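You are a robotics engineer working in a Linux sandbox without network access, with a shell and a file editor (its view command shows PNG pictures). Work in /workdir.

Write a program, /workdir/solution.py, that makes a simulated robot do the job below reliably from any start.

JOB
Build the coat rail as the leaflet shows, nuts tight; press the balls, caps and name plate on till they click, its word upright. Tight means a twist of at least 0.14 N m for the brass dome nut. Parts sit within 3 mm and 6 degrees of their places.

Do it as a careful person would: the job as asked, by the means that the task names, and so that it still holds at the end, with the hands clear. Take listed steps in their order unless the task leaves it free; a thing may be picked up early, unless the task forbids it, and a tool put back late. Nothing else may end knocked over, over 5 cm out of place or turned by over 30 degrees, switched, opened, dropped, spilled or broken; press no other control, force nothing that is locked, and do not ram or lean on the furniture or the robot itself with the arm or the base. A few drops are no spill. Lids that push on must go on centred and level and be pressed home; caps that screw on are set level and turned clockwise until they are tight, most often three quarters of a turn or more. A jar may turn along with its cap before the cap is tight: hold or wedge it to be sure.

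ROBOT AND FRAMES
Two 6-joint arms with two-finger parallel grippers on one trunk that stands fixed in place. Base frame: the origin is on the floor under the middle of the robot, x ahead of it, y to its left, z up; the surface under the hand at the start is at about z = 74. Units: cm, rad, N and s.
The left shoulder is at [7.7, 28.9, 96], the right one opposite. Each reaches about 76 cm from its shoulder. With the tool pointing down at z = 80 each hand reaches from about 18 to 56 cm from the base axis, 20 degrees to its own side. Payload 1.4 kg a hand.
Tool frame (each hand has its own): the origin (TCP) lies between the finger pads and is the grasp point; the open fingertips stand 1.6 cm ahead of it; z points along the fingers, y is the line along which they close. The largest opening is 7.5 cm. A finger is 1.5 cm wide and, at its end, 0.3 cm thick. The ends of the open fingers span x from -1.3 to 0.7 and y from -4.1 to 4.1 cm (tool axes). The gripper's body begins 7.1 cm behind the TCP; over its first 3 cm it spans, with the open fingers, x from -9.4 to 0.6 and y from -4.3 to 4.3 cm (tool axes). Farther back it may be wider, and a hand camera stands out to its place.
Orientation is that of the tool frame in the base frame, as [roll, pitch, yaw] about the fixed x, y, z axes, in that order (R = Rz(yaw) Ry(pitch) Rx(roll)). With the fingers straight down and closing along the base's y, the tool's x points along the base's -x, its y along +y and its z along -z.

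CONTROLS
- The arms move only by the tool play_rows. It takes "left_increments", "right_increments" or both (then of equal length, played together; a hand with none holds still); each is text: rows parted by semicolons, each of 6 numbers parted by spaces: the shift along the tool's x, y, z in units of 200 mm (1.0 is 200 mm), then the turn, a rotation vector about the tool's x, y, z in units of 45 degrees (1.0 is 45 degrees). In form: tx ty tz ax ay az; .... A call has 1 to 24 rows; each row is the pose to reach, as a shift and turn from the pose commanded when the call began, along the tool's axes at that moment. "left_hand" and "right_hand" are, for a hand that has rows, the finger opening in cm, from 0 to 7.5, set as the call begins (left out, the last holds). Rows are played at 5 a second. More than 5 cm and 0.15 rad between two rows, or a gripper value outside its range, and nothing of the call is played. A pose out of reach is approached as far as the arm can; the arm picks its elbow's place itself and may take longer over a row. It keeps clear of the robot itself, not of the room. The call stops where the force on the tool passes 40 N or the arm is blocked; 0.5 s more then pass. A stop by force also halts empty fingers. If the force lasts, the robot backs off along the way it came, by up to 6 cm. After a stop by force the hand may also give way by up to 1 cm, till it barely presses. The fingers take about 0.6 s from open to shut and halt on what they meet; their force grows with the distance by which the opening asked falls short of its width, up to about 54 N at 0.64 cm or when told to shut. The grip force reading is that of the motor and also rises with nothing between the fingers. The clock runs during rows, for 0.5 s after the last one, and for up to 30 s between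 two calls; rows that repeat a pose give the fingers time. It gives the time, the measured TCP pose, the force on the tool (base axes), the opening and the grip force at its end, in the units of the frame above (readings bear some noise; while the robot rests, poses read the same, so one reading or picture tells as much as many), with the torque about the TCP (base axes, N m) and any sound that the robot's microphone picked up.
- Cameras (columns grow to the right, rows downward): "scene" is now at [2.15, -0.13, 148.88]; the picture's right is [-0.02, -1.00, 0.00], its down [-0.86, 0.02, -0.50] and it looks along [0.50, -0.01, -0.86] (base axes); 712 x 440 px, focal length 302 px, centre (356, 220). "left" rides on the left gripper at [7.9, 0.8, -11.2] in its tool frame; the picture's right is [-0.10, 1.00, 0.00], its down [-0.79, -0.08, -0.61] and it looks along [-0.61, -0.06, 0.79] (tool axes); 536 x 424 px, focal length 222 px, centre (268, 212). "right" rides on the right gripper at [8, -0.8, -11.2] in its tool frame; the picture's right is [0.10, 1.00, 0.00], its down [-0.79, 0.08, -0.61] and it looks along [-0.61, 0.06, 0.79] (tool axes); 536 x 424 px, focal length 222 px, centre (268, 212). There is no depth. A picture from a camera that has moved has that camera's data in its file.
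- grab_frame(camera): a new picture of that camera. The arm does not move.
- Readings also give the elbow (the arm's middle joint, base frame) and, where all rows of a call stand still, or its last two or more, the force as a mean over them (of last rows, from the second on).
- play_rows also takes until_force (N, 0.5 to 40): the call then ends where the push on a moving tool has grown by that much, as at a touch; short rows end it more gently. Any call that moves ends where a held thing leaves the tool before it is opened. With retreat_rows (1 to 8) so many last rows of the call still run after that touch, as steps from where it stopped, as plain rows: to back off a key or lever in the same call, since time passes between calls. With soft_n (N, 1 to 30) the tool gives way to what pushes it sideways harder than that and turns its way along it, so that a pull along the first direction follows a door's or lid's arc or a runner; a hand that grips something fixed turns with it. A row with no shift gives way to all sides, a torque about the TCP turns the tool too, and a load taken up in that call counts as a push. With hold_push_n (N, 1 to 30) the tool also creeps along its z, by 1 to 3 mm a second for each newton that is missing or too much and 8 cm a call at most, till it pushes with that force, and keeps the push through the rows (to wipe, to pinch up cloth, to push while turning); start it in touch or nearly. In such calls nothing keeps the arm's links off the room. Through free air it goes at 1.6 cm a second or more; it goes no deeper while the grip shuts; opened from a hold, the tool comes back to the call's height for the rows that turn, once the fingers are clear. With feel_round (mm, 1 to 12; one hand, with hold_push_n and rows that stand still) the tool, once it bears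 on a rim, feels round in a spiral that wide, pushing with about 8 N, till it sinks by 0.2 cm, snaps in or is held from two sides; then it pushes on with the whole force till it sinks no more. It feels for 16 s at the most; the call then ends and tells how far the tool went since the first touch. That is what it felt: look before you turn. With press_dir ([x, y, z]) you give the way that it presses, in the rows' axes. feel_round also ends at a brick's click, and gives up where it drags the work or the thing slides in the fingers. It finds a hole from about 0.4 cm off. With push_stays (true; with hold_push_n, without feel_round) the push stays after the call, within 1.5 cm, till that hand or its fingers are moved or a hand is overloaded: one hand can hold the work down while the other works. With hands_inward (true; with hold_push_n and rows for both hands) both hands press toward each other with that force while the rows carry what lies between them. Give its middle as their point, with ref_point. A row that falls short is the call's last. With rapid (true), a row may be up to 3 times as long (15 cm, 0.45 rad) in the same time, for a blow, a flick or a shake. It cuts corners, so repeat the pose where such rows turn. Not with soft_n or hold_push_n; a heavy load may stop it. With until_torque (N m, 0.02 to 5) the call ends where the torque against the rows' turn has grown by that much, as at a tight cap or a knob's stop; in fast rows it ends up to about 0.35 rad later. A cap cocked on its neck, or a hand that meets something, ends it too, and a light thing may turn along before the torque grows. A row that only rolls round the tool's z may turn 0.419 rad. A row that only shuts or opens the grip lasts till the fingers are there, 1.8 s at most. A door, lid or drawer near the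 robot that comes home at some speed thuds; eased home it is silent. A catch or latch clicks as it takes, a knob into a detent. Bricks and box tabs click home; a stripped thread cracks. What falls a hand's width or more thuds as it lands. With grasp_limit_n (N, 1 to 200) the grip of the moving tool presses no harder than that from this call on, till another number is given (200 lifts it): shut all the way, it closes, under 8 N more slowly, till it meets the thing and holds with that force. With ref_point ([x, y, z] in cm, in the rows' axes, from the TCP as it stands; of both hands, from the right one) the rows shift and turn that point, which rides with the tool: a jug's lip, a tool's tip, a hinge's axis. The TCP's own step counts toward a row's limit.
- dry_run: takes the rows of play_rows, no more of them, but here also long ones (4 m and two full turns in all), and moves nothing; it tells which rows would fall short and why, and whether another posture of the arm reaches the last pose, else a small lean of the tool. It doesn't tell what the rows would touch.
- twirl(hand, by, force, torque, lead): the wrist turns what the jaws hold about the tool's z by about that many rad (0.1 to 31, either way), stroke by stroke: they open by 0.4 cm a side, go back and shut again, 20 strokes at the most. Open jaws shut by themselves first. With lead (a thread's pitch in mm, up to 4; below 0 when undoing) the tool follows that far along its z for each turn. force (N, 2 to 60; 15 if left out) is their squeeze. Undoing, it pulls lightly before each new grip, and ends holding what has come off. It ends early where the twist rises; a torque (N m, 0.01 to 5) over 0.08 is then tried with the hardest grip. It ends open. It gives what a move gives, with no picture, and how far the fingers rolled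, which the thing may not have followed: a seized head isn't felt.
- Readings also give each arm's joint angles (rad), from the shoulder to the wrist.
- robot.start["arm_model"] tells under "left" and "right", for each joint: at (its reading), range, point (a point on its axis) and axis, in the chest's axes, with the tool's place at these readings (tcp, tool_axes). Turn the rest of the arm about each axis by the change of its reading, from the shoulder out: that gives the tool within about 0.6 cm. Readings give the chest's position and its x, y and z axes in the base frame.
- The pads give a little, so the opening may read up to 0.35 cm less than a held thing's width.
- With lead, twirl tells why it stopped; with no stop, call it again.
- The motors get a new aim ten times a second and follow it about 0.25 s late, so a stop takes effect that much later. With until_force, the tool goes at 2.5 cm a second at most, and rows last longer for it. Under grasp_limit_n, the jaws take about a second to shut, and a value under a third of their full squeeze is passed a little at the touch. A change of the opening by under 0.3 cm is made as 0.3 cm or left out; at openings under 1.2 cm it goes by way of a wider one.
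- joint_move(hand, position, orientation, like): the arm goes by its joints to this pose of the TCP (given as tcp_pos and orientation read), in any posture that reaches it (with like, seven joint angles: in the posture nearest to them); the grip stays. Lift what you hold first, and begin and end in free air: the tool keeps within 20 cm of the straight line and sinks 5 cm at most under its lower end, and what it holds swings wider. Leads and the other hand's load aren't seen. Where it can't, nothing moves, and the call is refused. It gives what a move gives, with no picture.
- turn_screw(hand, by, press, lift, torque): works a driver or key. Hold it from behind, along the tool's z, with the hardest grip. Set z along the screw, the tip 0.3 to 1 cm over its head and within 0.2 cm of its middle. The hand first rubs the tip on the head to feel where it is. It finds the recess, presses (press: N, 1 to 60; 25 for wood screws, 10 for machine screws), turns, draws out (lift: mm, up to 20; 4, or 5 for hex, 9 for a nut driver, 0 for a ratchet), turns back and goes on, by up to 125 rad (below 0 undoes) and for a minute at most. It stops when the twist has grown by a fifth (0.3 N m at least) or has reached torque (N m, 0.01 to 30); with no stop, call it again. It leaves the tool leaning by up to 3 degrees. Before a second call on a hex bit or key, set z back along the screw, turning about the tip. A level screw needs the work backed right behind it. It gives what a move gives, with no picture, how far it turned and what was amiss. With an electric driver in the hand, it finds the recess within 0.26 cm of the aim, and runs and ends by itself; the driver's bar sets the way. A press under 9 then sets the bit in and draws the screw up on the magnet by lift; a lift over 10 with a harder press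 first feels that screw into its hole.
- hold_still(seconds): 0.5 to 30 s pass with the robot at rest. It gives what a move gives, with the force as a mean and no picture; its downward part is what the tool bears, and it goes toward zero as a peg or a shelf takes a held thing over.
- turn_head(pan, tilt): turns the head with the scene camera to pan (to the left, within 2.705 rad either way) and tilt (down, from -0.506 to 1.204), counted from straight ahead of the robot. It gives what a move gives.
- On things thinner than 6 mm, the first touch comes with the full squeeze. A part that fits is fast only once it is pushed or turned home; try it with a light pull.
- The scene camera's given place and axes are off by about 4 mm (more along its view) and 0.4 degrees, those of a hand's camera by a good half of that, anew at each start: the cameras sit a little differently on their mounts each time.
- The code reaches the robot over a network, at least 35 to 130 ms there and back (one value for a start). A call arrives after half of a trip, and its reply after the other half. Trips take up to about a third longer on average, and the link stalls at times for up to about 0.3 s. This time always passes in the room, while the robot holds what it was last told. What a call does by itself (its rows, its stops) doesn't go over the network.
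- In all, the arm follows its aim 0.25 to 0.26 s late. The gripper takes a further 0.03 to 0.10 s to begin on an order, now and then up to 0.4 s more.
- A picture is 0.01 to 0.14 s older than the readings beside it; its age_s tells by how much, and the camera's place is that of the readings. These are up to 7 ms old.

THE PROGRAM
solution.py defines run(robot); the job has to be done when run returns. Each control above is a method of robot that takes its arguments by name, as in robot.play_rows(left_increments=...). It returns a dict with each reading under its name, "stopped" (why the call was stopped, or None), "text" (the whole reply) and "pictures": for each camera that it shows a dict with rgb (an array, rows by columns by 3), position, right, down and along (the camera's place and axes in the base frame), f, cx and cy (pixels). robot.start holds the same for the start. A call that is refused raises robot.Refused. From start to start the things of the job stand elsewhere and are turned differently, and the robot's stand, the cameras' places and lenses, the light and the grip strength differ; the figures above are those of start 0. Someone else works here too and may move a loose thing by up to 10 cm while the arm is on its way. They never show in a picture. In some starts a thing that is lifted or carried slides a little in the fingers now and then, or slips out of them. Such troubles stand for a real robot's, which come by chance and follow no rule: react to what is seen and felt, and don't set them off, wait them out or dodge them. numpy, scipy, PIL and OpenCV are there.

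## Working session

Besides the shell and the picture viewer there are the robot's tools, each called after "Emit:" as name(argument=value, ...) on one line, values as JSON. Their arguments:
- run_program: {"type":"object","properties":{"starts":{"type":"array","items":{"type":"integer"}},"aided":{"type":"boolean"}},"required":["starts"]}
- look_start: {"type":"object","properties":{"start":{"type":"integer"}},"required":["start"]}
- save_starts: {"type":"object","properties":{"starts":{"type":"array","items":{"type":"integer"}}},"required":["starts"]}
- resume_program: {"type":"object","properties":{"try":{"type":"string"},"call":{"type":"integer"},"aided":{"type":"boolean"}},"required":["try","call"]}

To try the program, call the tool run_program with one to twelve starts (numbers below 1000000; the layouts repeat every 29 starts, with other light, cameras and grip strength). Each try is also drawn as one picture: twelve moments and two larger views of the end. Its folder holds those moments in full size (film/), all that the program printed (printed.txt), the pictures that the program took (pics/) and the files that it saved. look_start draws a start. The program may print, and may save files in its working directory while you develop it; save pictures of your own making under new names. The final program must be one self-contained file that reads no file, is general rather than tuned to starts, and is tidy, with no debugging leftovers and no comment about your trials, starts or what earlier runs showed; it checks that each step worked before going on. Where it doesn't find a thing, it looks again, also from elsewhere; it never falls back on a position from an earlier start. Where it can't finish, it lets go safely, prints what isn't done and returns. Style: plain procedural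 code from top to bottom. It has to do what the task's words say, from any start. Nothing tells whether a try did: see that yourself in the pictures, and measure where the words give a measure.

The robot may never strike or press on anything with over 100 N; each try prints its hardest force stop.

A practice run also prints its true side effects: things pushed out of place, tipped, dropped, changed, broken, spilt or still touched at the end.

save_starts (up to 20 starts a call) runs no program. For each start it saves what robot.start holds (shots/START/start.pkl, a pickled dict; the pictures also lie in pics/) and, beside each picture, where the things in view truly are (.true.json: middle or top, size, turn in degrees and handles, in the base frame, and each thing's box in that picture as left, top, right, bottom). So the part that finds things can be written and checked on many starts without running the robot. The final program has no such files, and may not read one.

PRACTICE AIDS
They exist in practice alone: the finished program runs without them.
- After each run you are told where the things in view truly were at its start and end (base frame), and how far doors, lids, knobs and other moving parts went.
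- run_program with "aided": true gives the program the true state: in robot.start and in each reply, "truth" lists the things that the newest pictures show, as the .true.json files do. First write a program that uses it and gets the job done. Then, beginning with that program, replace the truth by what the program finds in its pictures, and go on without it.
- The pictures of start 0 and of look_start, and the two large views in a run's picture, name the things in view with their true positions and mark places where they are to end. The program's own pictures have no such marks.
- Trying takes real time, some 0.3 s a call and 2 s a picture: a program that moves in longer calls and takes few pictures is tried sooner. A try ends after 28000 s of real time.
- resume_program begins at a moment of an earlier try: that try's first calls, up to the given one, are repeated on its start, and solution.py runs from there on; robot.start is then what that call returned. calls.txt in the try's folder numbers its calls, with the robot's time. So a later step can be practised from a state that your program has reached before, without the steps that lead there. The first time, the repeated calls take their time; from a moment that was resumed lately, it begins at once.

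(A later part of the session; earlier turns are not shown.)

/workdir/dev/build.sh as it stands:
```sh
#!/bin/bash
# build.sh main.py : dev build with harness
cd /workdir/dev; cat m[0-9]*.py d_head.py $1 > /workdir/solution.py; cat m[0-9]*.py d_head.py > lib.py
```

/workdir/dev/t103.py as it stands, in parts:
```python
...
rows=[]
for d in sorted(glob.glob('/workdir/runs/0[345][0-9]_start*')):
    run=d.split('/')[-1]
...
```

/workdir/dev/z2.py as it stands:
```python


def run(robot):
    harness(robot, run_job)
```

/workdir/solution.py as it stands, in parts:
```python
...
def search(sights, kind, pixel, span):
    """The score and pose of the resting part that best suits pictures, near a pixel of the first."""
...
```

Emit:
run_program(starts=[603,600,601,602,604,605,606,607,608,609,610,611], aided=true)

```text
start 603: the program ran to its end; ended at 925 s after 454 calls; force stops 0; side effects: none; picture: runs/052_start603/film.png
truly, at the start (base frame, cm): red back plate middle [32.8, 24.6, 75.7], turned -88.0 degrees; swan neck hook middle [46.5, 55.4, 77.3], turned -159.0 degrees; yellow back plate middle [32.3, 38.6, 75.7], turned -88.0 degrees; swan neck hook middle [56.6, 61.6, 77.3], turned 72.0 degrees; green back plate middle [33.1, 17.6, 75.7], turned -88.0 degrees; swan neck hook middle [32.5, 50.8, 77.3], turned -142.0 degrees; blue back plate middle [32.6, 31.6, 75.7], turned -88.0 degrees; swan neck hook middle [59.2, 42.0, 77.3], turned -30.0 degrees; brass dome nut middle [34.1, -2.8, 74.8], turned 9.0 degrees; white ball middle [27.0, -14.1, 75.0], turned -62.0 degrees; brass dome nut middle [35.6, 13.8, 76.3], turned -176.0 degrees; white ball middle [37.4, 1.9, 75.0], turned -121.0 degrees; brass dome nut middle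 [46.6, -10.6, 75.7], turned 26.0 degrees; white ball middle [61.0, 0.7, 75.0], turned -107.0 degrees; brass dome nut middle [49.2, -23.5, 74.9], turned -134.0 degrees; white ball middle [63.2, -4.5, 75.0], turned 41.0 degrees
truly, at the end (base frame, cm): red back plate middle [32.8, 24.6, 75.7], turned -88.0 degrees; swan neck hook middle [32.3, 52.4, 77.3], turned -30.0 degrees; yellow back plate middle [32.3, 38.6, 75.7], turned -88.0 degrees; swan neck hook middle [52.3, 58.8, 77.3], turned 0.0 degrees; green back plate middle [33.1, 17.6, 75.7], turned -88.0 degrees; swan neck hook middle [41.2, 66.2, 77.3], turned -90.0 degrees; blue back plate middle [32.6, 31.6, 75.7], turned -88.0 degrees; swan neck hook middle [59.2, 42.0, 77.3], turned -30.0 degrees; brass dome nut middle [34.1, -2.8, 74.8], turned 9.0 degrees; white ball middle [27.0, -14.1, 75.0], turned -62.0 degrees; brass dome nut middle [35.6, 13.8, 76.3], turned -176.0 degrees; white ball middle [37.4, 1.9, 75.0], turned -121.0 degrees; brass dome nut middle [46.6, -10.6, 75.7], turned 26.0 degrees; white ball middle [61.0, 0.7, 75.0], turned -107.0 degrees; brass dome nut middle [49.2, -23.5, 74.9], turned -134.0 degrees; white ball middle [63.2, -4.5, 75.0], turned 41.0 degrees

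start 600: the program ran to its end; ended at 726 s after 345 calls; force stops 0; side effects: none; picture: runs/052_start600/film.png
truly, at the start (base frame, cm): red back plate middle [48.1, 15.3, 75.7], turned -80.0 degrees; swan neck hook middle [68.4, 43.3, 77.3], turned -66.0 degrees; yellow back plate middle [45.7, 29.1, 75.7], turned -80.0 degrees; swan neck hook middle [52.8, 47.3, 77.3], turned -81.0 degrees; green back plate middle [49.4, 8.4, 75.7], turned -80.0 degrees; swan neck hook middle [52.5, 40.8, 77.3], turned -89.0 degrees; blue back plate middle [46.9, 22.2, 75.7], turned -80.0 degrees; swan neck hook middle [45.2, 51.8, 77.3], turned -8.0 degrees; brass dome nut middle [47.7, -2.6, 74.9], turned 154.0 degrees; white ball middle [69.9, -34.2, 75.0], turned 80.0 degrees; brass dome nut middle [46.8, -31.2, 74.9], turned -100.0 degrees; white ball middle [57.3, -10.8, 75.0], turned 53.0 degrees; brass dome nut middle [43.2, -8.0, 74.9], turned 133.0 degrees; white ball middle [75.2, -15.7, 75.0], turned 144.0 degrees; brass dome nut middle [51.2, -33.8, 74.9], turned 0.0 degrees; white ball middle [51.2, -30.0, 75.0], turned -165.0 degrees
truly, at the end (base frame, cm): red back plate middle [48.1, 15.3, 75.7], turned -80.0 degrees; swan neck hook middle [50.8, 68.1, 74.8], turned 59.0 degrees; yellow back plate middle [45.7, 29.1, 75.7], turned -80.0 degrees; swan neck hook middle [53.0, -0.9, 77.3], turned -180.0 degrees; green back plate middle [49.4, 8.4, 75.7], turned -80.0 degrees; swan neck hook middle [52.5, 40.8, 77.3], turned -89.0 degrees; blue back plate middle [46.9, 22.2, 75.7], turned -80.0 degrees; swan neck hook middle [48.5, 50.9, 77.3], turned -58.0 degrees; brass dome nut middle [47.7, -2.6, 74.9], turned 154.0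 degrees; white ball middle [69.9, -34.2, 75.0], turned 80.0 degrees; brass dome nut middle [46.8, -31.2, 74.9], turned -100.0 degrees; white ball middle [57.3, -10.8, 75.0], turned 53.0 degrees; brass dome nut middle [43.2, -8.0, 74.9], turned 133.0 degrees; white ball middle [75.2, -15.7, 75.0], turned 144.0 degrees; brass dome nut middle [51.2, -33.8, 74.9], turned 0.0 degrees; white ball middle [51.2, -30.0, 75.0], turned -165.0 degrees

start 601: the program ran to its end; ended at 912 s after 449 calls; force stops 0; side effects: none; picture: runs/052_start601/film.png
truly, at the start (base frame, cm): red back plate middle [34.6, 22.2, 75.7], turned -93.0 degrees; yellow back plate middle [35.4, 36.1, 75.7], turned -93.0 degrees; green back plate middle [34.2, 15.2, 75.7], turned -93.0 degrees; swan neck hook middle [41.5, 57.8, 77.3], turned 175.0 degrees; blue back plate middle [35.0, 29.2, 75.7], turned -93.0 degrees; swan neck hook middle [61.8, 64.1, 77.3], turned 1.0 degrees; brass dome nut middle [41.0, 12.6, 74.9], turned -51.0 degrees; white ball middle [60.7, -23.0, 75.0], turned -176.0 degrees; brass dome nut middle [49.1, -1.1, 75.0], turned -148.0 degrees; white ball middle [66.6, 0.0, 75.0], turned -42.0 degrees; brass dome nut middle [35.8, -18.6, 74.9], turned 107.0 degrees; white ball middle [56.4, -8.0, 76.0], turned -40.0 degrees; brass dome nut middle [44.7, 28.1, 74.9], turned 131.0 degrees; white ball middle [35.5, 0.2, 75.0], turned 125.0 degrees; copper cover cap middle [54.3, -16.1, 76.3], turned -90.0 degrees; copper cover cap middle [59.9, -4.9, 76.3], turned -90.0 degrees
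truly, at the end (base frame, cm): red back plate middle [34.6, 22.2, 75.7], turned -93.0 degrees; swan neck hook middle [36.9, 48.4, 77.3], turned -61.0 degrees; yellow back plate middle [35.4, 36.1, 75.7], turned -93.0 degrees; swan neck hook middle [76.5, 41.6, 77.3], turned -77.0 degrees; green back plate middle [34.2, 15.2, 75.7], turned -93.0 degrees; swan neck hook middle [38.3, 62.4, 77.3], turned -27.0 degrees; blue back plate middle [35.0, 29.2, 75.7], turned -93.0 degrees; swan neck hook middle [61.8, 64.1, 77.3], turned 1.0 degrees; brass dome nut middle [41.0, 12.6, 74.9], turned -51.0 degrees; white ball middle [60.7, -23.0, 75.0], turned -176.0 degrees; brass dome nut middle [49.1, -1.1, 75.0], turned -148.0 degrees; white ball middle [66.6, 0.0, 75.0], turned -42.0 degrees; brass dome nut middle [35.8, -18.6, 74.9], turned 107.0 degrees; white ball middle [56.4, -8.0, 76.0], turned -40.0 degrees; brass dome nut middle [44.7, 28.1, 74.9], turned 131.0 degrees; white ball middle [35.5, 0.2, 75.0], turned 125.0 degrees

start 602: the program ran to its end; ended at 942 s after 424 calls; force stops 0; side effects: none; picture: runs/052_start602/film.png
truly, at the start (base frame, cm): red back plate middle [30.3, 15.9, 75.7], turned -86.0 degrees; swan neck hook middle [58.1, 37.5, 77.3], turned -115.0 degrees; yellow back plate middle [29.4, 29.8, 75.7], turned -86.0 degrees; swan neck hook middle [43.3, 45.4, 77.3], turned -47.0 degrees; green back plate middle [30.8, 8.9, 75.7], turned -86.0 degrees; swan neck hook middle [30.6, 40.0, 77.3], turned -135.0 degrees; blue back plate middle [29.9, 22.9, 75.7], turned -86.0 degrees; swan neck hook middle [56.0, 50.8, 77.3], turned -73.0 degrees; brass dome nut middle [31.3, -31.0, 74.9], turned -105.0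 degrees; white ball middle [70.7, -27.6, 75.0], turned 134.0 degrees; brass dome nut middle [41.7, -14.8, 74.9], turned -29.0 degrees; white ball middle [36.7, -6.3, 75.0], turned 41.0 degrees; brass dome nut middle [46.9, -29.3, 76.1], turned -139.0 degrees; white ball middle [48.0, -15.2, 75.0], turned 81.0 degrees; brass dome nut middle [63.1, -16.5, 74.9], turned 98.0 degrees; white ball middle [57.8, -11.8, 75.0], turned 47.0 degrees
truly, at the end (base frame, cm): red back plate middle [30.3, 15.9, 75.7], turned -86.0 degrees; swan neck hook middle [58.1, 37.5, 77.3], turned -115.0 degrees; yellow back plate middle [29.4, 29.8, 75.7], turned -86.0 degrees; swan neck hook middle [53.5, 56.0, 77.3], turned 0.0 degrees; green back plate middle [30.8, 8.9, 75.7], turned -86.0 degrees; swan neck hook middle [30.6, 40.0, 77.3], turned -135.0 degrees; blue back plate middle [29.9, 22.9, 75.7], turned -86.0 degrees; swan neck hook middle [33.6, 62.6, 77.3], turned -28.0 degrees; brass dome nut middle [31.3, -31.0, 74.9], turned -105.0 degrees; white ball middle [70.7, -27.6, 75.0], turned 134.0 degrees; brass dome nut middle [41.7, -14.8, 74.9], turned -29.0 degrees; white ball middle [36.7, -6.3, 75.0], turned 41.0 degrees; brass dome nut middle [46.9, -29.3, 76.1], turned -139.0 degrees; white ball middle [48.0, -15.2, 75.0], turned 81.0 degrees; brass dome nut middle [63.1, -16.5, 74.9], turned 98.0 degrees; white ball middle [57.8, -11.8, 75.0], turned 47.0 degrees

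start 604: the program ran to its end; ended at 909 s after 435 calls; force stops 0; side effects: none; picture: runs/052_start604/film.png
truly, at the start (base frame, cm): red back plate middle [27.0, 24.9, 75.7], turned -97.0 degrees; swan neck hook middle [54.5, 36.4, 77.3], turned 176.0 degrees; yellow back plate middle [28.7, 38.8, 75.7], turned -97.0 degrees; swan neck hook middle [23.9, 53.7, 77.3], turned -174.0 degrees; green back plate middle [26.2, 17.9, 75.7], turned -97.0 degrees; swan neck hook middle [47.3, 52.9, 77.3], turned -99.0 degrees; blue back plate middle [27.9, 31.8, 75.7], turned -97.0 degrees; swan neck hook middle [43.6, 63.0, 77.3], turned -75.0 degrees; brass dome nut middle [28.4, -3.8, 74.9], turned 127.0 degrees; white ball middle [58.1, -15.2, 75.0], turned 27.0 degrees; brass dome nut middle [20.7, 6.7, 74.9], turned 8.0 degrees; white ball middle [46.8, -29.3, 75.0], turned -67.0 degrees; brass dome nut middle [26.7, -20.3, 74.9], turned -78.0 degrees; white ball middle [30.4, 23.0, 76.9], turned -143.0 degrees; brass dome nut middle [24.7, 23.0, 76.6], turned 180.0 degrees; white ball middle [54.6, -9.4, 75.0], turned 89.0 degrees
truly, at the end (base frame, cm): red back plate middle [27.0, 24.9, 75.7], turned -97.0 degrees; swan neck hook middle [54.5, 36.4, 77.3], turned 176.0 degrees; yellow back plate middle [28.7, 38.8, 75.7], turned -97.0 degrees; swan neck hook middle [29.0, 52.7, 77.3], turned -27.0 degrees; green back plate middle [26.2, 17.9, 75.7], turned -97.0 degrees; swan neck hook middle [25.1, 59.8, 77.3], turned -29.0 degrees; blue back plate middle [27.9, 31.8, 75.7], turned -97.0 degrees; swan neck hook middle [41.4, 53.3, 77.3], turned -62.0 degrees; brass dome nut middle [28.4, -3.8, 74.9], turned 127.0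 degrees; white ball middle [58.1, -15.2, 75.0], turned 27.0 degrees; brass dome nut middle [20.7, 6.7, 74.9], turned 8.0 degrees; white ball middle [46.8, -29.3, 75.0], turned -67.0 degrees; brass dome nut middle [26.7, -20.3, 74.9], turned -78.0 degrees; white ball middle [30.4, 23.0, 76.9], turned -143.0 degrees; brass dome nut middle [24.7, 23.0, 76.6], turned 180.0 degrees; white ball middle [54.6, -9.4, 75.0], turned 89.0 degrees

start 605: the program ran to its end; ended at 902 s after 388 calls; force stops 0; side effects: none; picture: runs/052_start605/film.png
truly, at the start (base frame, cm): red back plate middle [37.2, 28.7, 75.7], turned -96.0 degrees; swan neck hook middle [44.2, 64.8, 77.3], turned -100.0 degrees; yellow back plate middle [38.7, 42.6, 75.7], turned -97.0 degrees; swan neck hook middle [73.6, 54.6, 77.3], turned -44.0 degrees; green back plate middle [36.4, 21.7, 75.7], turned -97.0 degrees; swan neck hook middle [44.3, 54.7, 77.3], turned 62.0 degrees; blue back plate middle [38.0, 35.6, 75.7], turned -97.0 degrees; swan neck hook middle [61.4, 47.2, 77.3], turned -87.0 degrees; brass dome nut middle [39.5, 28.0, 76.7], turned 69.0 degrees; white ball middle [56.8, -4.9, 75.0], turned -95.0 degrees; brass dome nut middle [43.9, -29.5, 74.8], turned -45.0 degrees; white ball middle [32.2, 8.6, 75.0], turned 121.0 degrees; brass dome nut middle [55.7, -30.8, 74.9], turned 6.0 degrees; white ball middle [33.5, -15.0, 75.0], turned 90.0 degrees; brass dome nut middle [68.4, -13.6, 74.9], turned 30.0 degrees; white ball middle [45.9, -4.7, 75.0], turned 6.0 degrees
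truly, at the end (base frame, cm): red back plate middle [37.2, 28.7, 75.7], turned -96.0 degrees; swan neck hook middle [34.3, -6.7, 77.3], turned -63.0 degrees; yellow back plate middle [38.7, 42.6, 75.7], turned -97.0 degrees; swan neck hook middle [73.6, 54.6, 77.3], turned -44.0 degrees; green back plate middle [36.4, 21.7, 75.7], turned -97.0 degrees; swan neck hook middle [38.2, 55.9, 77.3], turned -29.0 degrees; blue back plate middle [38.0, 35.6, 75.7], turned -97.0 degrees; swan neck hook middle [36.3, 65.9, 77.3], turned -29.0 degrees; brass dome nut middle [39.5, 28.0, 76.7], turned 69.0 degrees; white ball middle [56.8, -4.9, 75.0], turned -95.0 degrees; brass dome nut middle [43.9, -29.5, 74.8], turned -45.0 degrees; white ball middle [32.2, 8.6, 75.0], turned 121.0 degrees; brass dome nut middle [55.7, -30.8, 74.9], turned 6.0 degrees; white ball middle [33.5, -15.0, 75.0], turned 90.0 degrees; brass dome nut middle [68.4, -13.6, 74.9], turned 30.0 degrees; white ball middle [45.9, -4.7, 75.0], turned 6.0 degrees

start 606: the program ran to its end; ended at 765 s after 345 calls; force stops 0; side effects: none; picture: runs/052_start606/film.png
truly, at the start (base frame, cm): red back plate middle [30.3, 13.1, 75.7], turned -92.0 degrees; swan neck hook middle [37.1, 45.2, 77.3], turned -124.0 degrees; yellow back plate middle [30.8, 27.1, 75.7], turned -92.0 degrees; swan neck hook middle [56.6, 20.7, 77.3], turned -15.0 degrees; green back plate middle [30.0, 6.1, 75.7], turned -92.0 degrees; swan neck hook middle [56.2, 37.0, 77.3], turned -52.0 degrees; blue back plate middle [30.5, 20.1, 75.7], turned -92.0 degrees; swan neck hook middle [56.5, 46.6, 77.3], turned 124.0 degrees; brass dome nut middle [48.0, -32.3, 75.7], turned -91.0 degrees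; white ball middle [56.6, 0.9, 75.0], turned 135.0 degrees; brass dome nut middle [32.9, -7.5, 74.9], turned 25.0 degrees; white ball middle [56.2, -30.4, 75.0], turned -144.0 degrees; brass dome nut middle [40.6, -25.5, 76.1], turned -2.0 degrees; white ball middle [28.2, -16.7, 75.0], turned 79.0 degrees; brass dome nut middle [43.2, -14.8, 74.9], turned 161.0 degrees; white ball middle [27.0, -3.3, 75.0], turned 67.0 degrees
truly, at the end (base frame, cm): red back plate middle [30.3, 13.1, 75.7], turned -92.0 degrees; swan neck hook middle [37.1, 45.2, 77.3], turned -124.0 degrees; yellow back plate middle [30.8, 27.1, 75.7], turned -92.0 degrees; swan neck hook middle [56.6, 20.7, 77.3], turned -15.0 degrees; green back plate middle [30.0, 6.1, 75.7], turned -92.0 degrees; swan neck hook middle [28.3, 54.7, 77.3], turned -29.0 degrees; blue back plate middle [30.5, 20.1, 75.7], turned -92.0 degrees; swan neck hook middle [40.0, 56.4, 77.3], turned -62.0 degrees; brass dome nut middle [48.0, -32.3, 75.7], turned -91.0 degrees; white ball middle [56.6, 0.9, 75.0], turned 135.0 degrees; brass dome nut middle [32.9, -7.5, 74.9], turned 25.0 degrees; white ball middle [56.2, -30.4, 75.0], turned -144.0 degrees; brass dome nut middle [40.6, -25.5, 76.1], turned -2.0 degrees; white ball middle [28.2, -16.7, 75.0], turned 79.0 degrees; brass dome nut middle [43.2, -14.8, 74.9], turned 161.0 degrees; white ball middle [27.0, -3.3, 75.0], turned 67.0 degrees

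start 607: the program ran to its end; ended at 929 s after 473 calls; force stops 0; side effects: none; picture: runs/052_start607/film.png
truly, at the start (base frame, cm): red back plate middle [39.4, 1.1, 75.7], turned -95.0 degrees; swan neck hook middle [35.8, 36.7, 77.3], turned -159.0 degrees; yellow back plate middle [40.6, 15.1, 75.7], turned -95.0 degrees; swan neck hook middle [69.8, 31.7, 77.3], turned 148.0 degrees; green back plate middle [38.9, -5.9, 75.7], turned -95.0 degrees; swan neck hook middle [58.9, 57.3, 77.3], turned -129.0 degrees; blue back plate middle [40.0, 8.1, 75.7], turned -95.0 degrees; swan neck hook middle [54.5, 46.3, 77.3], turned 29.0 degrees; brass dome nut middle [48.1, -37.5, 74.9], turned 33.0 degrees; white ball middle [50.8, -14.7, 75.0], turned 168.0 degrees; brass dome nut middle [58.8, -29.7, 76.1], turned 79.0 degrees; white ball middle [56.4, -24.6, 75.9], turned 83.0 degrees; brass dome nut middle [39.5, -34.6, 75.2], turned 147.0 degrees; white ball middle [52.0, -35.7, 75.0], turned 1.0 degrees; brass dome nut middle [31.5, 3.1, 74.9], turned 1.0 degrees; white ball middle [62.5, -7.4, 75.0], turned 69.0 degrees
truly, at the end (base frame, cm): red back plate middle [39.4, 1.1, 75.7], turned -95.0 degrees; swan neck hook middle [38.1, 38.3, 77.3], turned -92.0 degrees; yellow back plate middle [40.6, 15.1, 75.7], turned -95.0 degrees; swan neck hook middle [69.8, 31.7, 77.3], turned 148.0 degrees; green back plate middle [38.9, -5.9, 75.7], turned -95.0 degrees; swan neck hook middle [52.6, 61.2, 77.3], turned 0.0 degrees; blue back plate middle [40.0, 8.1, 75.7], turned -95.0 degrees; swan neck hook middle [53.3, 51.2, 77.3], turned -91.0 degrees; brass dome nut middle [48.1, -37.5, 74.9], turned 33.0 degrees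; white ball middle [50.8, -14.7, 75.0], turned 168.0 degrees; brass dome nut middle [58.8, -29.7, 76.1], turned 79.0 degrees; white ball middle [56.4, -24.6, 75.9], turned 83.0 degrees; brass dome nut middle [39.5, -34.6, 75.2], turned 147.0 degrees; white ball middle [52.0, -35.7, 75.0], turned 1.0 degrees; brass dome nut middle [31.5, 3.1, 74.9], turned 1.0 degrees; white ball middle [62.5, -7.4, 75.0], turned 69.0 degrees

start 608: the program ran to its end; ended at 785 s after 348 calls; force stops 0; side effects: none; picture: runs/052_start608/film.png
truly, at the start (base frame, cm): red back plate middle [24.9, 5.7, 75.7], turned -89.0 degrees; swan neck hook middle [52.8, 55.3, 77.3], turned 7.0 degrees; yellow back plate middle [24.8, 19.7, 75.7], turned -89.0 degrees; swan neck hook middle [25.0, 32.3, 77.3], turned -119.0 degrees; green back plate middle [25.0, -1.3, 75.7], turned -89.0 degrees; swan neck hook middle [34.9, 42.3, 77.3], turned 27.0 degrees; blue back plate middle [24.9, 12.7, 75.7], turned -89.0 degrees; swan neck hook middle [42.3, 52.6, 77.3], turned 134.0 degrees; brass dome nut middle [35.1, 10.5, 74.9], turned -67.0 degrees; white ball middle [30.5, -15.5, 75.0], turned -16.0 degrees; brass dome nut middle [38.0, -17.7, 75.7], turned -128.0 degrees; white ball middle [54.5, -20.7, 75.0], turned 58.0 degrees; brass dome nut middle [54.5, -14.6, 74.9], turned 24.0 degrees; white ball middle [24.2, -12.4, 75.1], turned -5.0 degrees; brass dome nut middle [59.7, -18.0, 74.9], turned -101.0 degrees; white ball middle [35.0, -37.8, 75.0], turned 52.0 degrees
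truly, at the end (base frame, cm): red back plate middle [24.9, 5.7, 75.7], turned -89.0 degrees; swan neck hook middle [28.5, 53.9, 77.3], turned -28.0 degrees; yellow back plate middle [24.8, 19.7, 75.7], turned -89.0 degrees; swan neck hook middle [25.0, 32.3, 77.3], turned -119.0 degrees; green back plate middle [25.0, -1.3, 75.7], turned -89.0 degrees; swan neck hook middle [32.5, 44.9, 74.8], turned 155.0 degrees; blue back plate middle [24.9, 12.7, 75.7], turned -89.0 degrees; swan neck hook middle [37.3, 65.7, 77.3], turned -89.0 degrees; brass dome nut middle [35.1, 10.5, 74.9], turned -67.0 degrees; white ball middle [30.5, -15.5, 75.0], turned -16.0 degrees; brass dome nut middle [38.0, -17.7, 75.7], turned -128.0 degrees; white ball middle [54.5, -20.7, 75.0], turned 58.0 degrees; brass dome nut middle [54.5, -14.6, 74.9], turned 24.0 degrees; white ball middle [24.2, -12.4, 75.1], turned -5.0 degrees; brass dome nut middle [59.7, -18.0, 74.9], turned -101.0 degrees; white ball middle [35.0, -37.8, 75.0], turned 52.0 degrees

start 609: the program ran to its end; ended at 855 s after 413 calls; force stops 0; side effects: none; picture: runs/052_start609/film.png
truly, at the start (base frame, cm): red back plate middle [40.7, 13.0, 75.7], turned -90.0 degrees; swan neck hook middle [48.6, 45.2, 77.3], turned 95.0 degrees; yellow back plate middle [40.7, 26.9, 75.7], turned -90.0 degrees; swan neck hook middle [66.1, 22.2, 77.3], turned -37.0 degrees; green back plate middle [40.7, 5.9, 75.7], turned -90.0 degrees; swan neck hook middle [47.9, 52.4, 77.3], turned 115.0 degrees; blue back plate middle [40.7, 19.9, 75.7], turned -90.0 degrees; swan neck hook middle [38.1, 47.3, 77.3], turned -8.0 degrees; brass dome nut middle [35.5, 3.9, 75.1], turned 83.0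 degrees; brass dome nut middle [38.0, -23.7, 74.9], turned -32.0 degrees; white ball middle [41.4, -37.6, 75.0], turned -2.0 degrees; brass dome nut middle [64.5, -8.5, 74.9], turned -35.0 degrees; white ball middle [45.9, 8.2, 75.1], turned -93.0 degrees; brass dome nut middle [40.3, 9.9, 75.6], turned 142.0 degrees; white ball middle [67.4, -16.5, 75.0], turned -115.0 degrees; copper cover cap middle [57.3, -36.3, 76.3], turned -92.0 degrees
truly, at the end (base frame, cm): red back plate middle [40.7, 13.0, 75.7], turned -90.0 degrees; swan neck hook middle [38.2, 61.0, 77.3], turned -28.0 degrees; yellow back plate middle [40.7, 26.9, 75.7], turned -90.0 degrees; swan neck hook middle [66.1, 22.2, 77.3], turned -37.0 degrees; green back plate middle [40.7, 5.9, 75.7], turned -90.0 degrees; swan neck hook middle [57.6, 45.3, 77.3], turned -59.0 degrees; blue back plate middle [40.7, 19.9, 75.7], turned -90.0 degrees; swan neck hook middle [38.0, 39.8, 77.3], turned -60.0 degrees; brass dome nut middle [35.5, 3.9, 75.1], turned 83.0 degrees; white ball middle [55.3, -29.9, 75.9], turned 141.0 degrees; brass dome nut middle [38.0, -23.7, 74.9], turned -32.0 degrees; white ball middle [41.4, -37.6, 75.0], turned -2.0 degrees; brass dome nut middle [64.5, -8.5, 74.9], turned -35.0 degrees; white ball middle [45.9, 8.2, 75.1], turned -93.0 degrees; brass dome nut middle [40.3, 9.9, 75.6], turned 142.0 degrees; white ball middle [67.4, -16.5, 75.0], turned -115.0 degrees

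start 610: the program ran to its end; ended at 994 s after 497 calls; force stops 0; side effects: none; picture: runs/052_start610/film.png
truly, at the start (base frame, cm): red back plate middle [36.9, 14.2, 75.7], turned -93.0 degrees; swan neck hook middle [34.2, 42.4, 77.3], turned 47.0 degrees; yellow back plate middle [37.6, 28.2, 75.7], turned -93.0 degrees; green back plate middle [36.5, 7.2, 75.7], turned -93.0 degrees; swan neck hook middle [37.3, 51.4, 77.3], turned -136.0 degrees; blue back plate middle [37.2, 21.2, 75.7], turned -93.0 degrees; swan neck hook middle [56.9, 51.5, 77.3], turned -177.0 degrees; brass dome nut middle [45.8, 12.0, 74.9], turned 116.0 degrees; white ball middle [51.5, -29.0, 75.0], turned 72.0 degrees; brass dome nut middle [30.5, -8.6, 74.9], turned -130.0 degrees; white ball middle [56.9, -5.1, 75.0], turned -17.0 degrees; brass dome nut middle [39.8, -4.6, 74.9], turned 73.0 degrees; white ball middle [41.2, -26.9, 75.0], turned 115.0 degrees; brass dome nut middle [43.0, 7.2, 74.9], turned -142.0 degrees; white ball middle [69.7, -10.9, 75.0], turned -158.0 degrees; copper cover cap middle [54.7, -22.6, 76.3], turned -90.0 degrees
truly, at the end (base frame, cm): red back plate middle [36.9, 14.2, 75.7], turned -93.0 degrees; swan neck hook middle [38.0, 58.7, 77.3], turned -30.0 degrees; yellow back plate middle [37.6, 28.2, 75.7], turned -93.0 degrees; swan neck hook middle [48.3, 66.5, 77.3], turned -1.0 degrees; green back plate middle [36.5, 7.2, 75.7], turned -93.0 degrees; swan neck hook middle [39.5, 47.2, 77.3], turned -57.0 degrees; blue back plate middle [37.2, 21.2, 75.7], turned -93.0 degrees; swan neck hook middle [56.9, 51.5, 77.3], turned -177.0 degrees; brass dome nut middle [45.8, 12.0, 74.9], turned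 116.0 degrees; white ball middle [51.5, -29.0, 75.0], turned 72.0 degrees; brass dome nut middle [30.5, -8.6, 74.9], turned -130.0 degrees; white ball middle [56.9, -5.1, 75.0], turned -17.0 degrees; brass dome nut middle [39.8, -4.6, 74.9], turned 73.0 degrees; white ball middle [41.2, -26.9, 75.0], turned 115.0 degrees; brass dome nut middle [43.0, 7.2, 74.9], turned -142.0 degrees; white ball middle [69.7, -10.9, 75.0], turned -158.0 degrees

start 611: the program ran to its end; ended at 839 s after 380 calls; force stops 0; side effects: none; picture: runs/052_start611/film.png
truly, at the start (base frame, cm): red back plate middle [27.7, 26.7, 75.7], turned -91.0 degrees; swan neck hook middle [64.2, 68.9, 77.3], turned -170.0 degrees; yellow back plate middle [27.9, 40.7, 75.7], turned -91.0 degrees; swan neck hook middle [44.0, 61.0, 77.3], turned -21.0 degrees; green back plate middle [27.6, 19.7, 75.7], turned -91.0 degrees; swan neck hook middle [29.0, 49.3, 77.3], turned -85.0 degrees; blue back plate middle [27.8, 33.7, 75.7], turned -91.0 degrees; swan neck hook middle [55.1, 66.6, 77.3], turned -78.0 degrees; brass dome nut middle [34.4, -11.3, 74.9], turned -39.0 degrees; white ball middle [27.2, -4.1, 75.0], turned 124.0 degrees; brass dome nut middle [19.1, 21.9, 74.9], turned -130.0 degrees; white ball middle [31.1, 5.0, 75.1], turned 64.0 degrees; brass dome nut middle [25.5, 0.9, 74.9], turned -132.0 degrees; white ball middle [44.8, -7.3, 76.0], turned 173.0 degrees; brass dome nut middle [52.9, -5.5, 75.7], turned 98.0 degrees; white ball middle [21.0, -3.1, 75.0], turned 64.0 degrees
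truly, at the end (base frame, cm): red back plate middle [27.7, 26.7, 75.7], turned -91.0 degrees; swan neck hook middle [64.2, 68.9, 77.3], turned -170.0 degrees; yellow back plate middle [27.9, 40.7, 75.7], turned -91.0 degrees; swan neck hook middle [36.2, 66.2, 77.3], turned -90.0 degrees; green back plate middle [27.6, 19.7, 75.7], turned -91.0 degrees; swan neck hook middle [57.3, 16.0, 77.3], turned -151.0 degrees; blue back plate middle [27.8, 33.7, 75.7], turned -91.0 degrees; swan neck hook middle [55.1, 66.6, 77.3], turned -78.0 degrees; brass dome nut middle [34.4, -11.3, 74.9], turned -39.0 degrees; white ball middle [27.2, -4.1, 75.0], turned 124.0 degrees; brass dome nut middle [19.1, 21.9, 74.9], turned -130.0 degrees; white ball middle [31.1, 5.0, 75.1], turned 64.0 degrees; brass dome nut middle [25.5, 0.9, 74.9], turned -132.0 degrees; white ball middle [44.8, -7.3, 76.0], turned 173.0 degrees; brass dome nut middle [52.9, -5.5, 75.7], turned 98.0 degrees; white ball middle [21.0, -3.1, 75.0], turned 64.0 degrees
```

```bash
cd /workdir/dev; cp final_051.py ../solution.py; for d in ../runs/052_*; do echo "== ${d##*/} rounds $(grep -c ROUND $d/log.txt) lying $(grep ROUND $d/log.txt | grep -c 'tilt 9') ready $(grep -c READY $d/log.txt) $(grep -E 'TROUBLE|CRASH|Traceback|MIRAGE' $d/log.txt | cut -c1-70 | tr '\n' ';')"; done; sed -i "s/0\[345\]\[0-9\]_start/052_start/" t103.py; python t103.py | cut -c1-190 | awk '{print}' > /tmp/o.txt; wc -l /tmp/o.txt; python - <<'E'
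import re,collections,numpy as np
g=collections.defaultdict(list)
for l in open('/tmp/o.txt'):
    m=re.search(r'p(-?\d+) w(\S+) .*shut (\S+) spin (None|\[.*?\]) ?(.*)',l)
    if not m: print(l); continue
    g[(int(round(int(m[1])/5)*5),m[2])].append((m[3],m[4],m[5].strip(),l))
for k,v in sorted(g.items()):
    sp=np.array([np.array(x[1][1:-1].split(),float) for x in v if x[1]!='None'])
    print(k,len(v),'shut',sorted(x[0] for x in v)[::max(len(v)-1,1)],'spin max',np.abs(sp).max(0).round(2) if len(sp) else '',[x[2] for x in v if x[2]])
E
```

```text
== 052_start600 rounds 5 lying 4 ready 4 [343 721] TROUBLE the hook has slipped;
== 052_start601 rounds 6 lying 6 ready 6 
== 052_start602 rounds 5 lying 5 ready 5 
== 052_start603 rounds 6 lying 6 ready 6 
== 052_start604 rounds 7 lying 7 ready 7 
== 052_start605 rounds 4 lying 4 ready 4 
== 052_start606 rounds 4 lying 4 ready 4 
== 052_start607 rounds 7 lying 7 ready 7 
== 052_start608 rounds 6 lying 6 ready 3 [147 318] TROUBLE the hook has slipped;[282 630] TROUBLE the hook has slipped;[300 681] TROUBLE the arm was stopped on its way;
== 052_start609 rounds 6 lying 6 ready 5 [232 491] TROUBLE the arm was stopped on its way;
== 052_start610 rounds 7 lying 7 ready 7 
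== 052_start611 rounds 8 lying 8 ready 5 [98 197] TROUBLE the hook has slipped;[323 714] TROUBLE the arm was stopped on its way;[347 768] TROUBLE the hook has slipped;
106 /tmp/o.txt
(-35, '1.2') 4 shut ['1.110', '1.120'] spin max [0.   0.06 0.07] ['the hook has slipped']
(-30, '1.2') 1 shut ['1.100'] spin max [0.   0.06 0.04] []
(-25, '1.2') 17 shut ['1.100', '1.120'] spin max [0.   0.07 0.06] []
(-20, '1.2') 1 shut ['1.120'] spin max [0.   0.02 0.06] []
(-5, '1.2') 12 shut ['1.100', '1.120'] spin max [0.02 0.01 0.03] []
(5, '1.2') 6 shut ['1.110', '1.120'] spin max [0.02 0.01 0.03] []
(15, '1.2') 5 shut ['1.100', '1.120'] spin max [0.01 0.02 0.03] []
(25, '1.2') 5 shut ['1.100', '1.120'] spin max [0.01 0.03 0.06] []
(35, '1.2') 5 shut ['1.110', '1.120'] spin max [0.01 0.07 0.03] []
(40, '1.2') 7 shut ['1.100', '1.120'] spin max [0.   0.02 0.06] []
(45, '0.95') 2 shut ['1.200', '1.200'] spin max [0.03 0.02 0.01] []
(45, '1.2') 41 shut ['1.090', '1.120'] spin max [0.02 0.05 0.09] ['the hook has slipped']
```

```bash
cd /workdir/dev; ./build.sh z2.py; python strip.py; diff final_051.py final.py; cp final.py ../solution.py; cd ..; python -c "import solution; print('ok')"
```

```text
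unused globals []
undefined set() lines 2439 longest 125
1512,1514c1512,1514
< def all_grips():
<     steep, all_round, sideways = np.arange(-30, 51, 10), np.arange(-170, 181, 10), np.r_[-140:-39:10, 60:141:10]
<     collar = np.concatenate([
---
> def collar_grips():
>     """Grips on a hook's collar: from all round while it stands, and from its flanks while it lies."""
>     standing = np.concatenate([
1520a1521,1534
>     free = clearance(standing.pose, hand_balls(1.9), boxes_of(SHAPES["hook"], pose(), 0.9)) > 0.1
>     lying = [grips_on("hook", HOOK_TIP + rise * UP, 1.2, [90, 270], pitches, low, 1, False, depth=depth)
>              for pitches, rise, low, depth in (([-50], -0.08, 0, 0.2),
>                                                ([-60, -50, -40, 60], 0.1, 0, 0.1),
>                                                ([-70, 70, 80], 0.1, 0.1, 0),
>                                                (np.arange(90, 141, 10), 0.1, 0.03, 0))]
>     grips = np.concatenate([standing[free], *lying]).view(np.recarray)
>     # The very fingertips would squeeze the collar out.
>     grips.cost += 5 * ramp(apply(inverse(grips.pose), HOOK_TIP - 0.08 * UP)[:, 2], 1.15, 1.5)
>     return grips
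> 
> 
> def all_grips():
>     steep, all_round, sideways = np.arange(-30, 51, 10), np.arange(-170, 181, 10), np.r_[-140:-39:10, 60:141:10]
1524,1526c1538
<         "hook": [grips_on("hook", [-1.9, 0, 0.2], 1.8, [0, 180], steep, -0.03),
<                  collar[clearance(collar.pose, hand_balls(1.9), boxes_of(SHAPES["hook"], pose(), 0.9)) > 0.1],
<                  grips_on("hook", HOOK_TIP + [0, 0, 0.1], 1.2, [90, 270], sideways, 0.1, 1, False),
---
>         "hook": [grips_on("hook", [-1.9, 0, 0.2], 1.8, [0, 180], steep, -0.03), collar_grips(),
1680,1682d1691
<     if kind == "hook" and lying[2, 2] > 0.9:
<         # The very fingertips would squeeze a standing hook's collar out.
<         cost += 5 * ramp(apply(inverse(grips.pose), HOOK_TIP)[:, 2], 1.1, 1.5) * ~grips.final
ok
```

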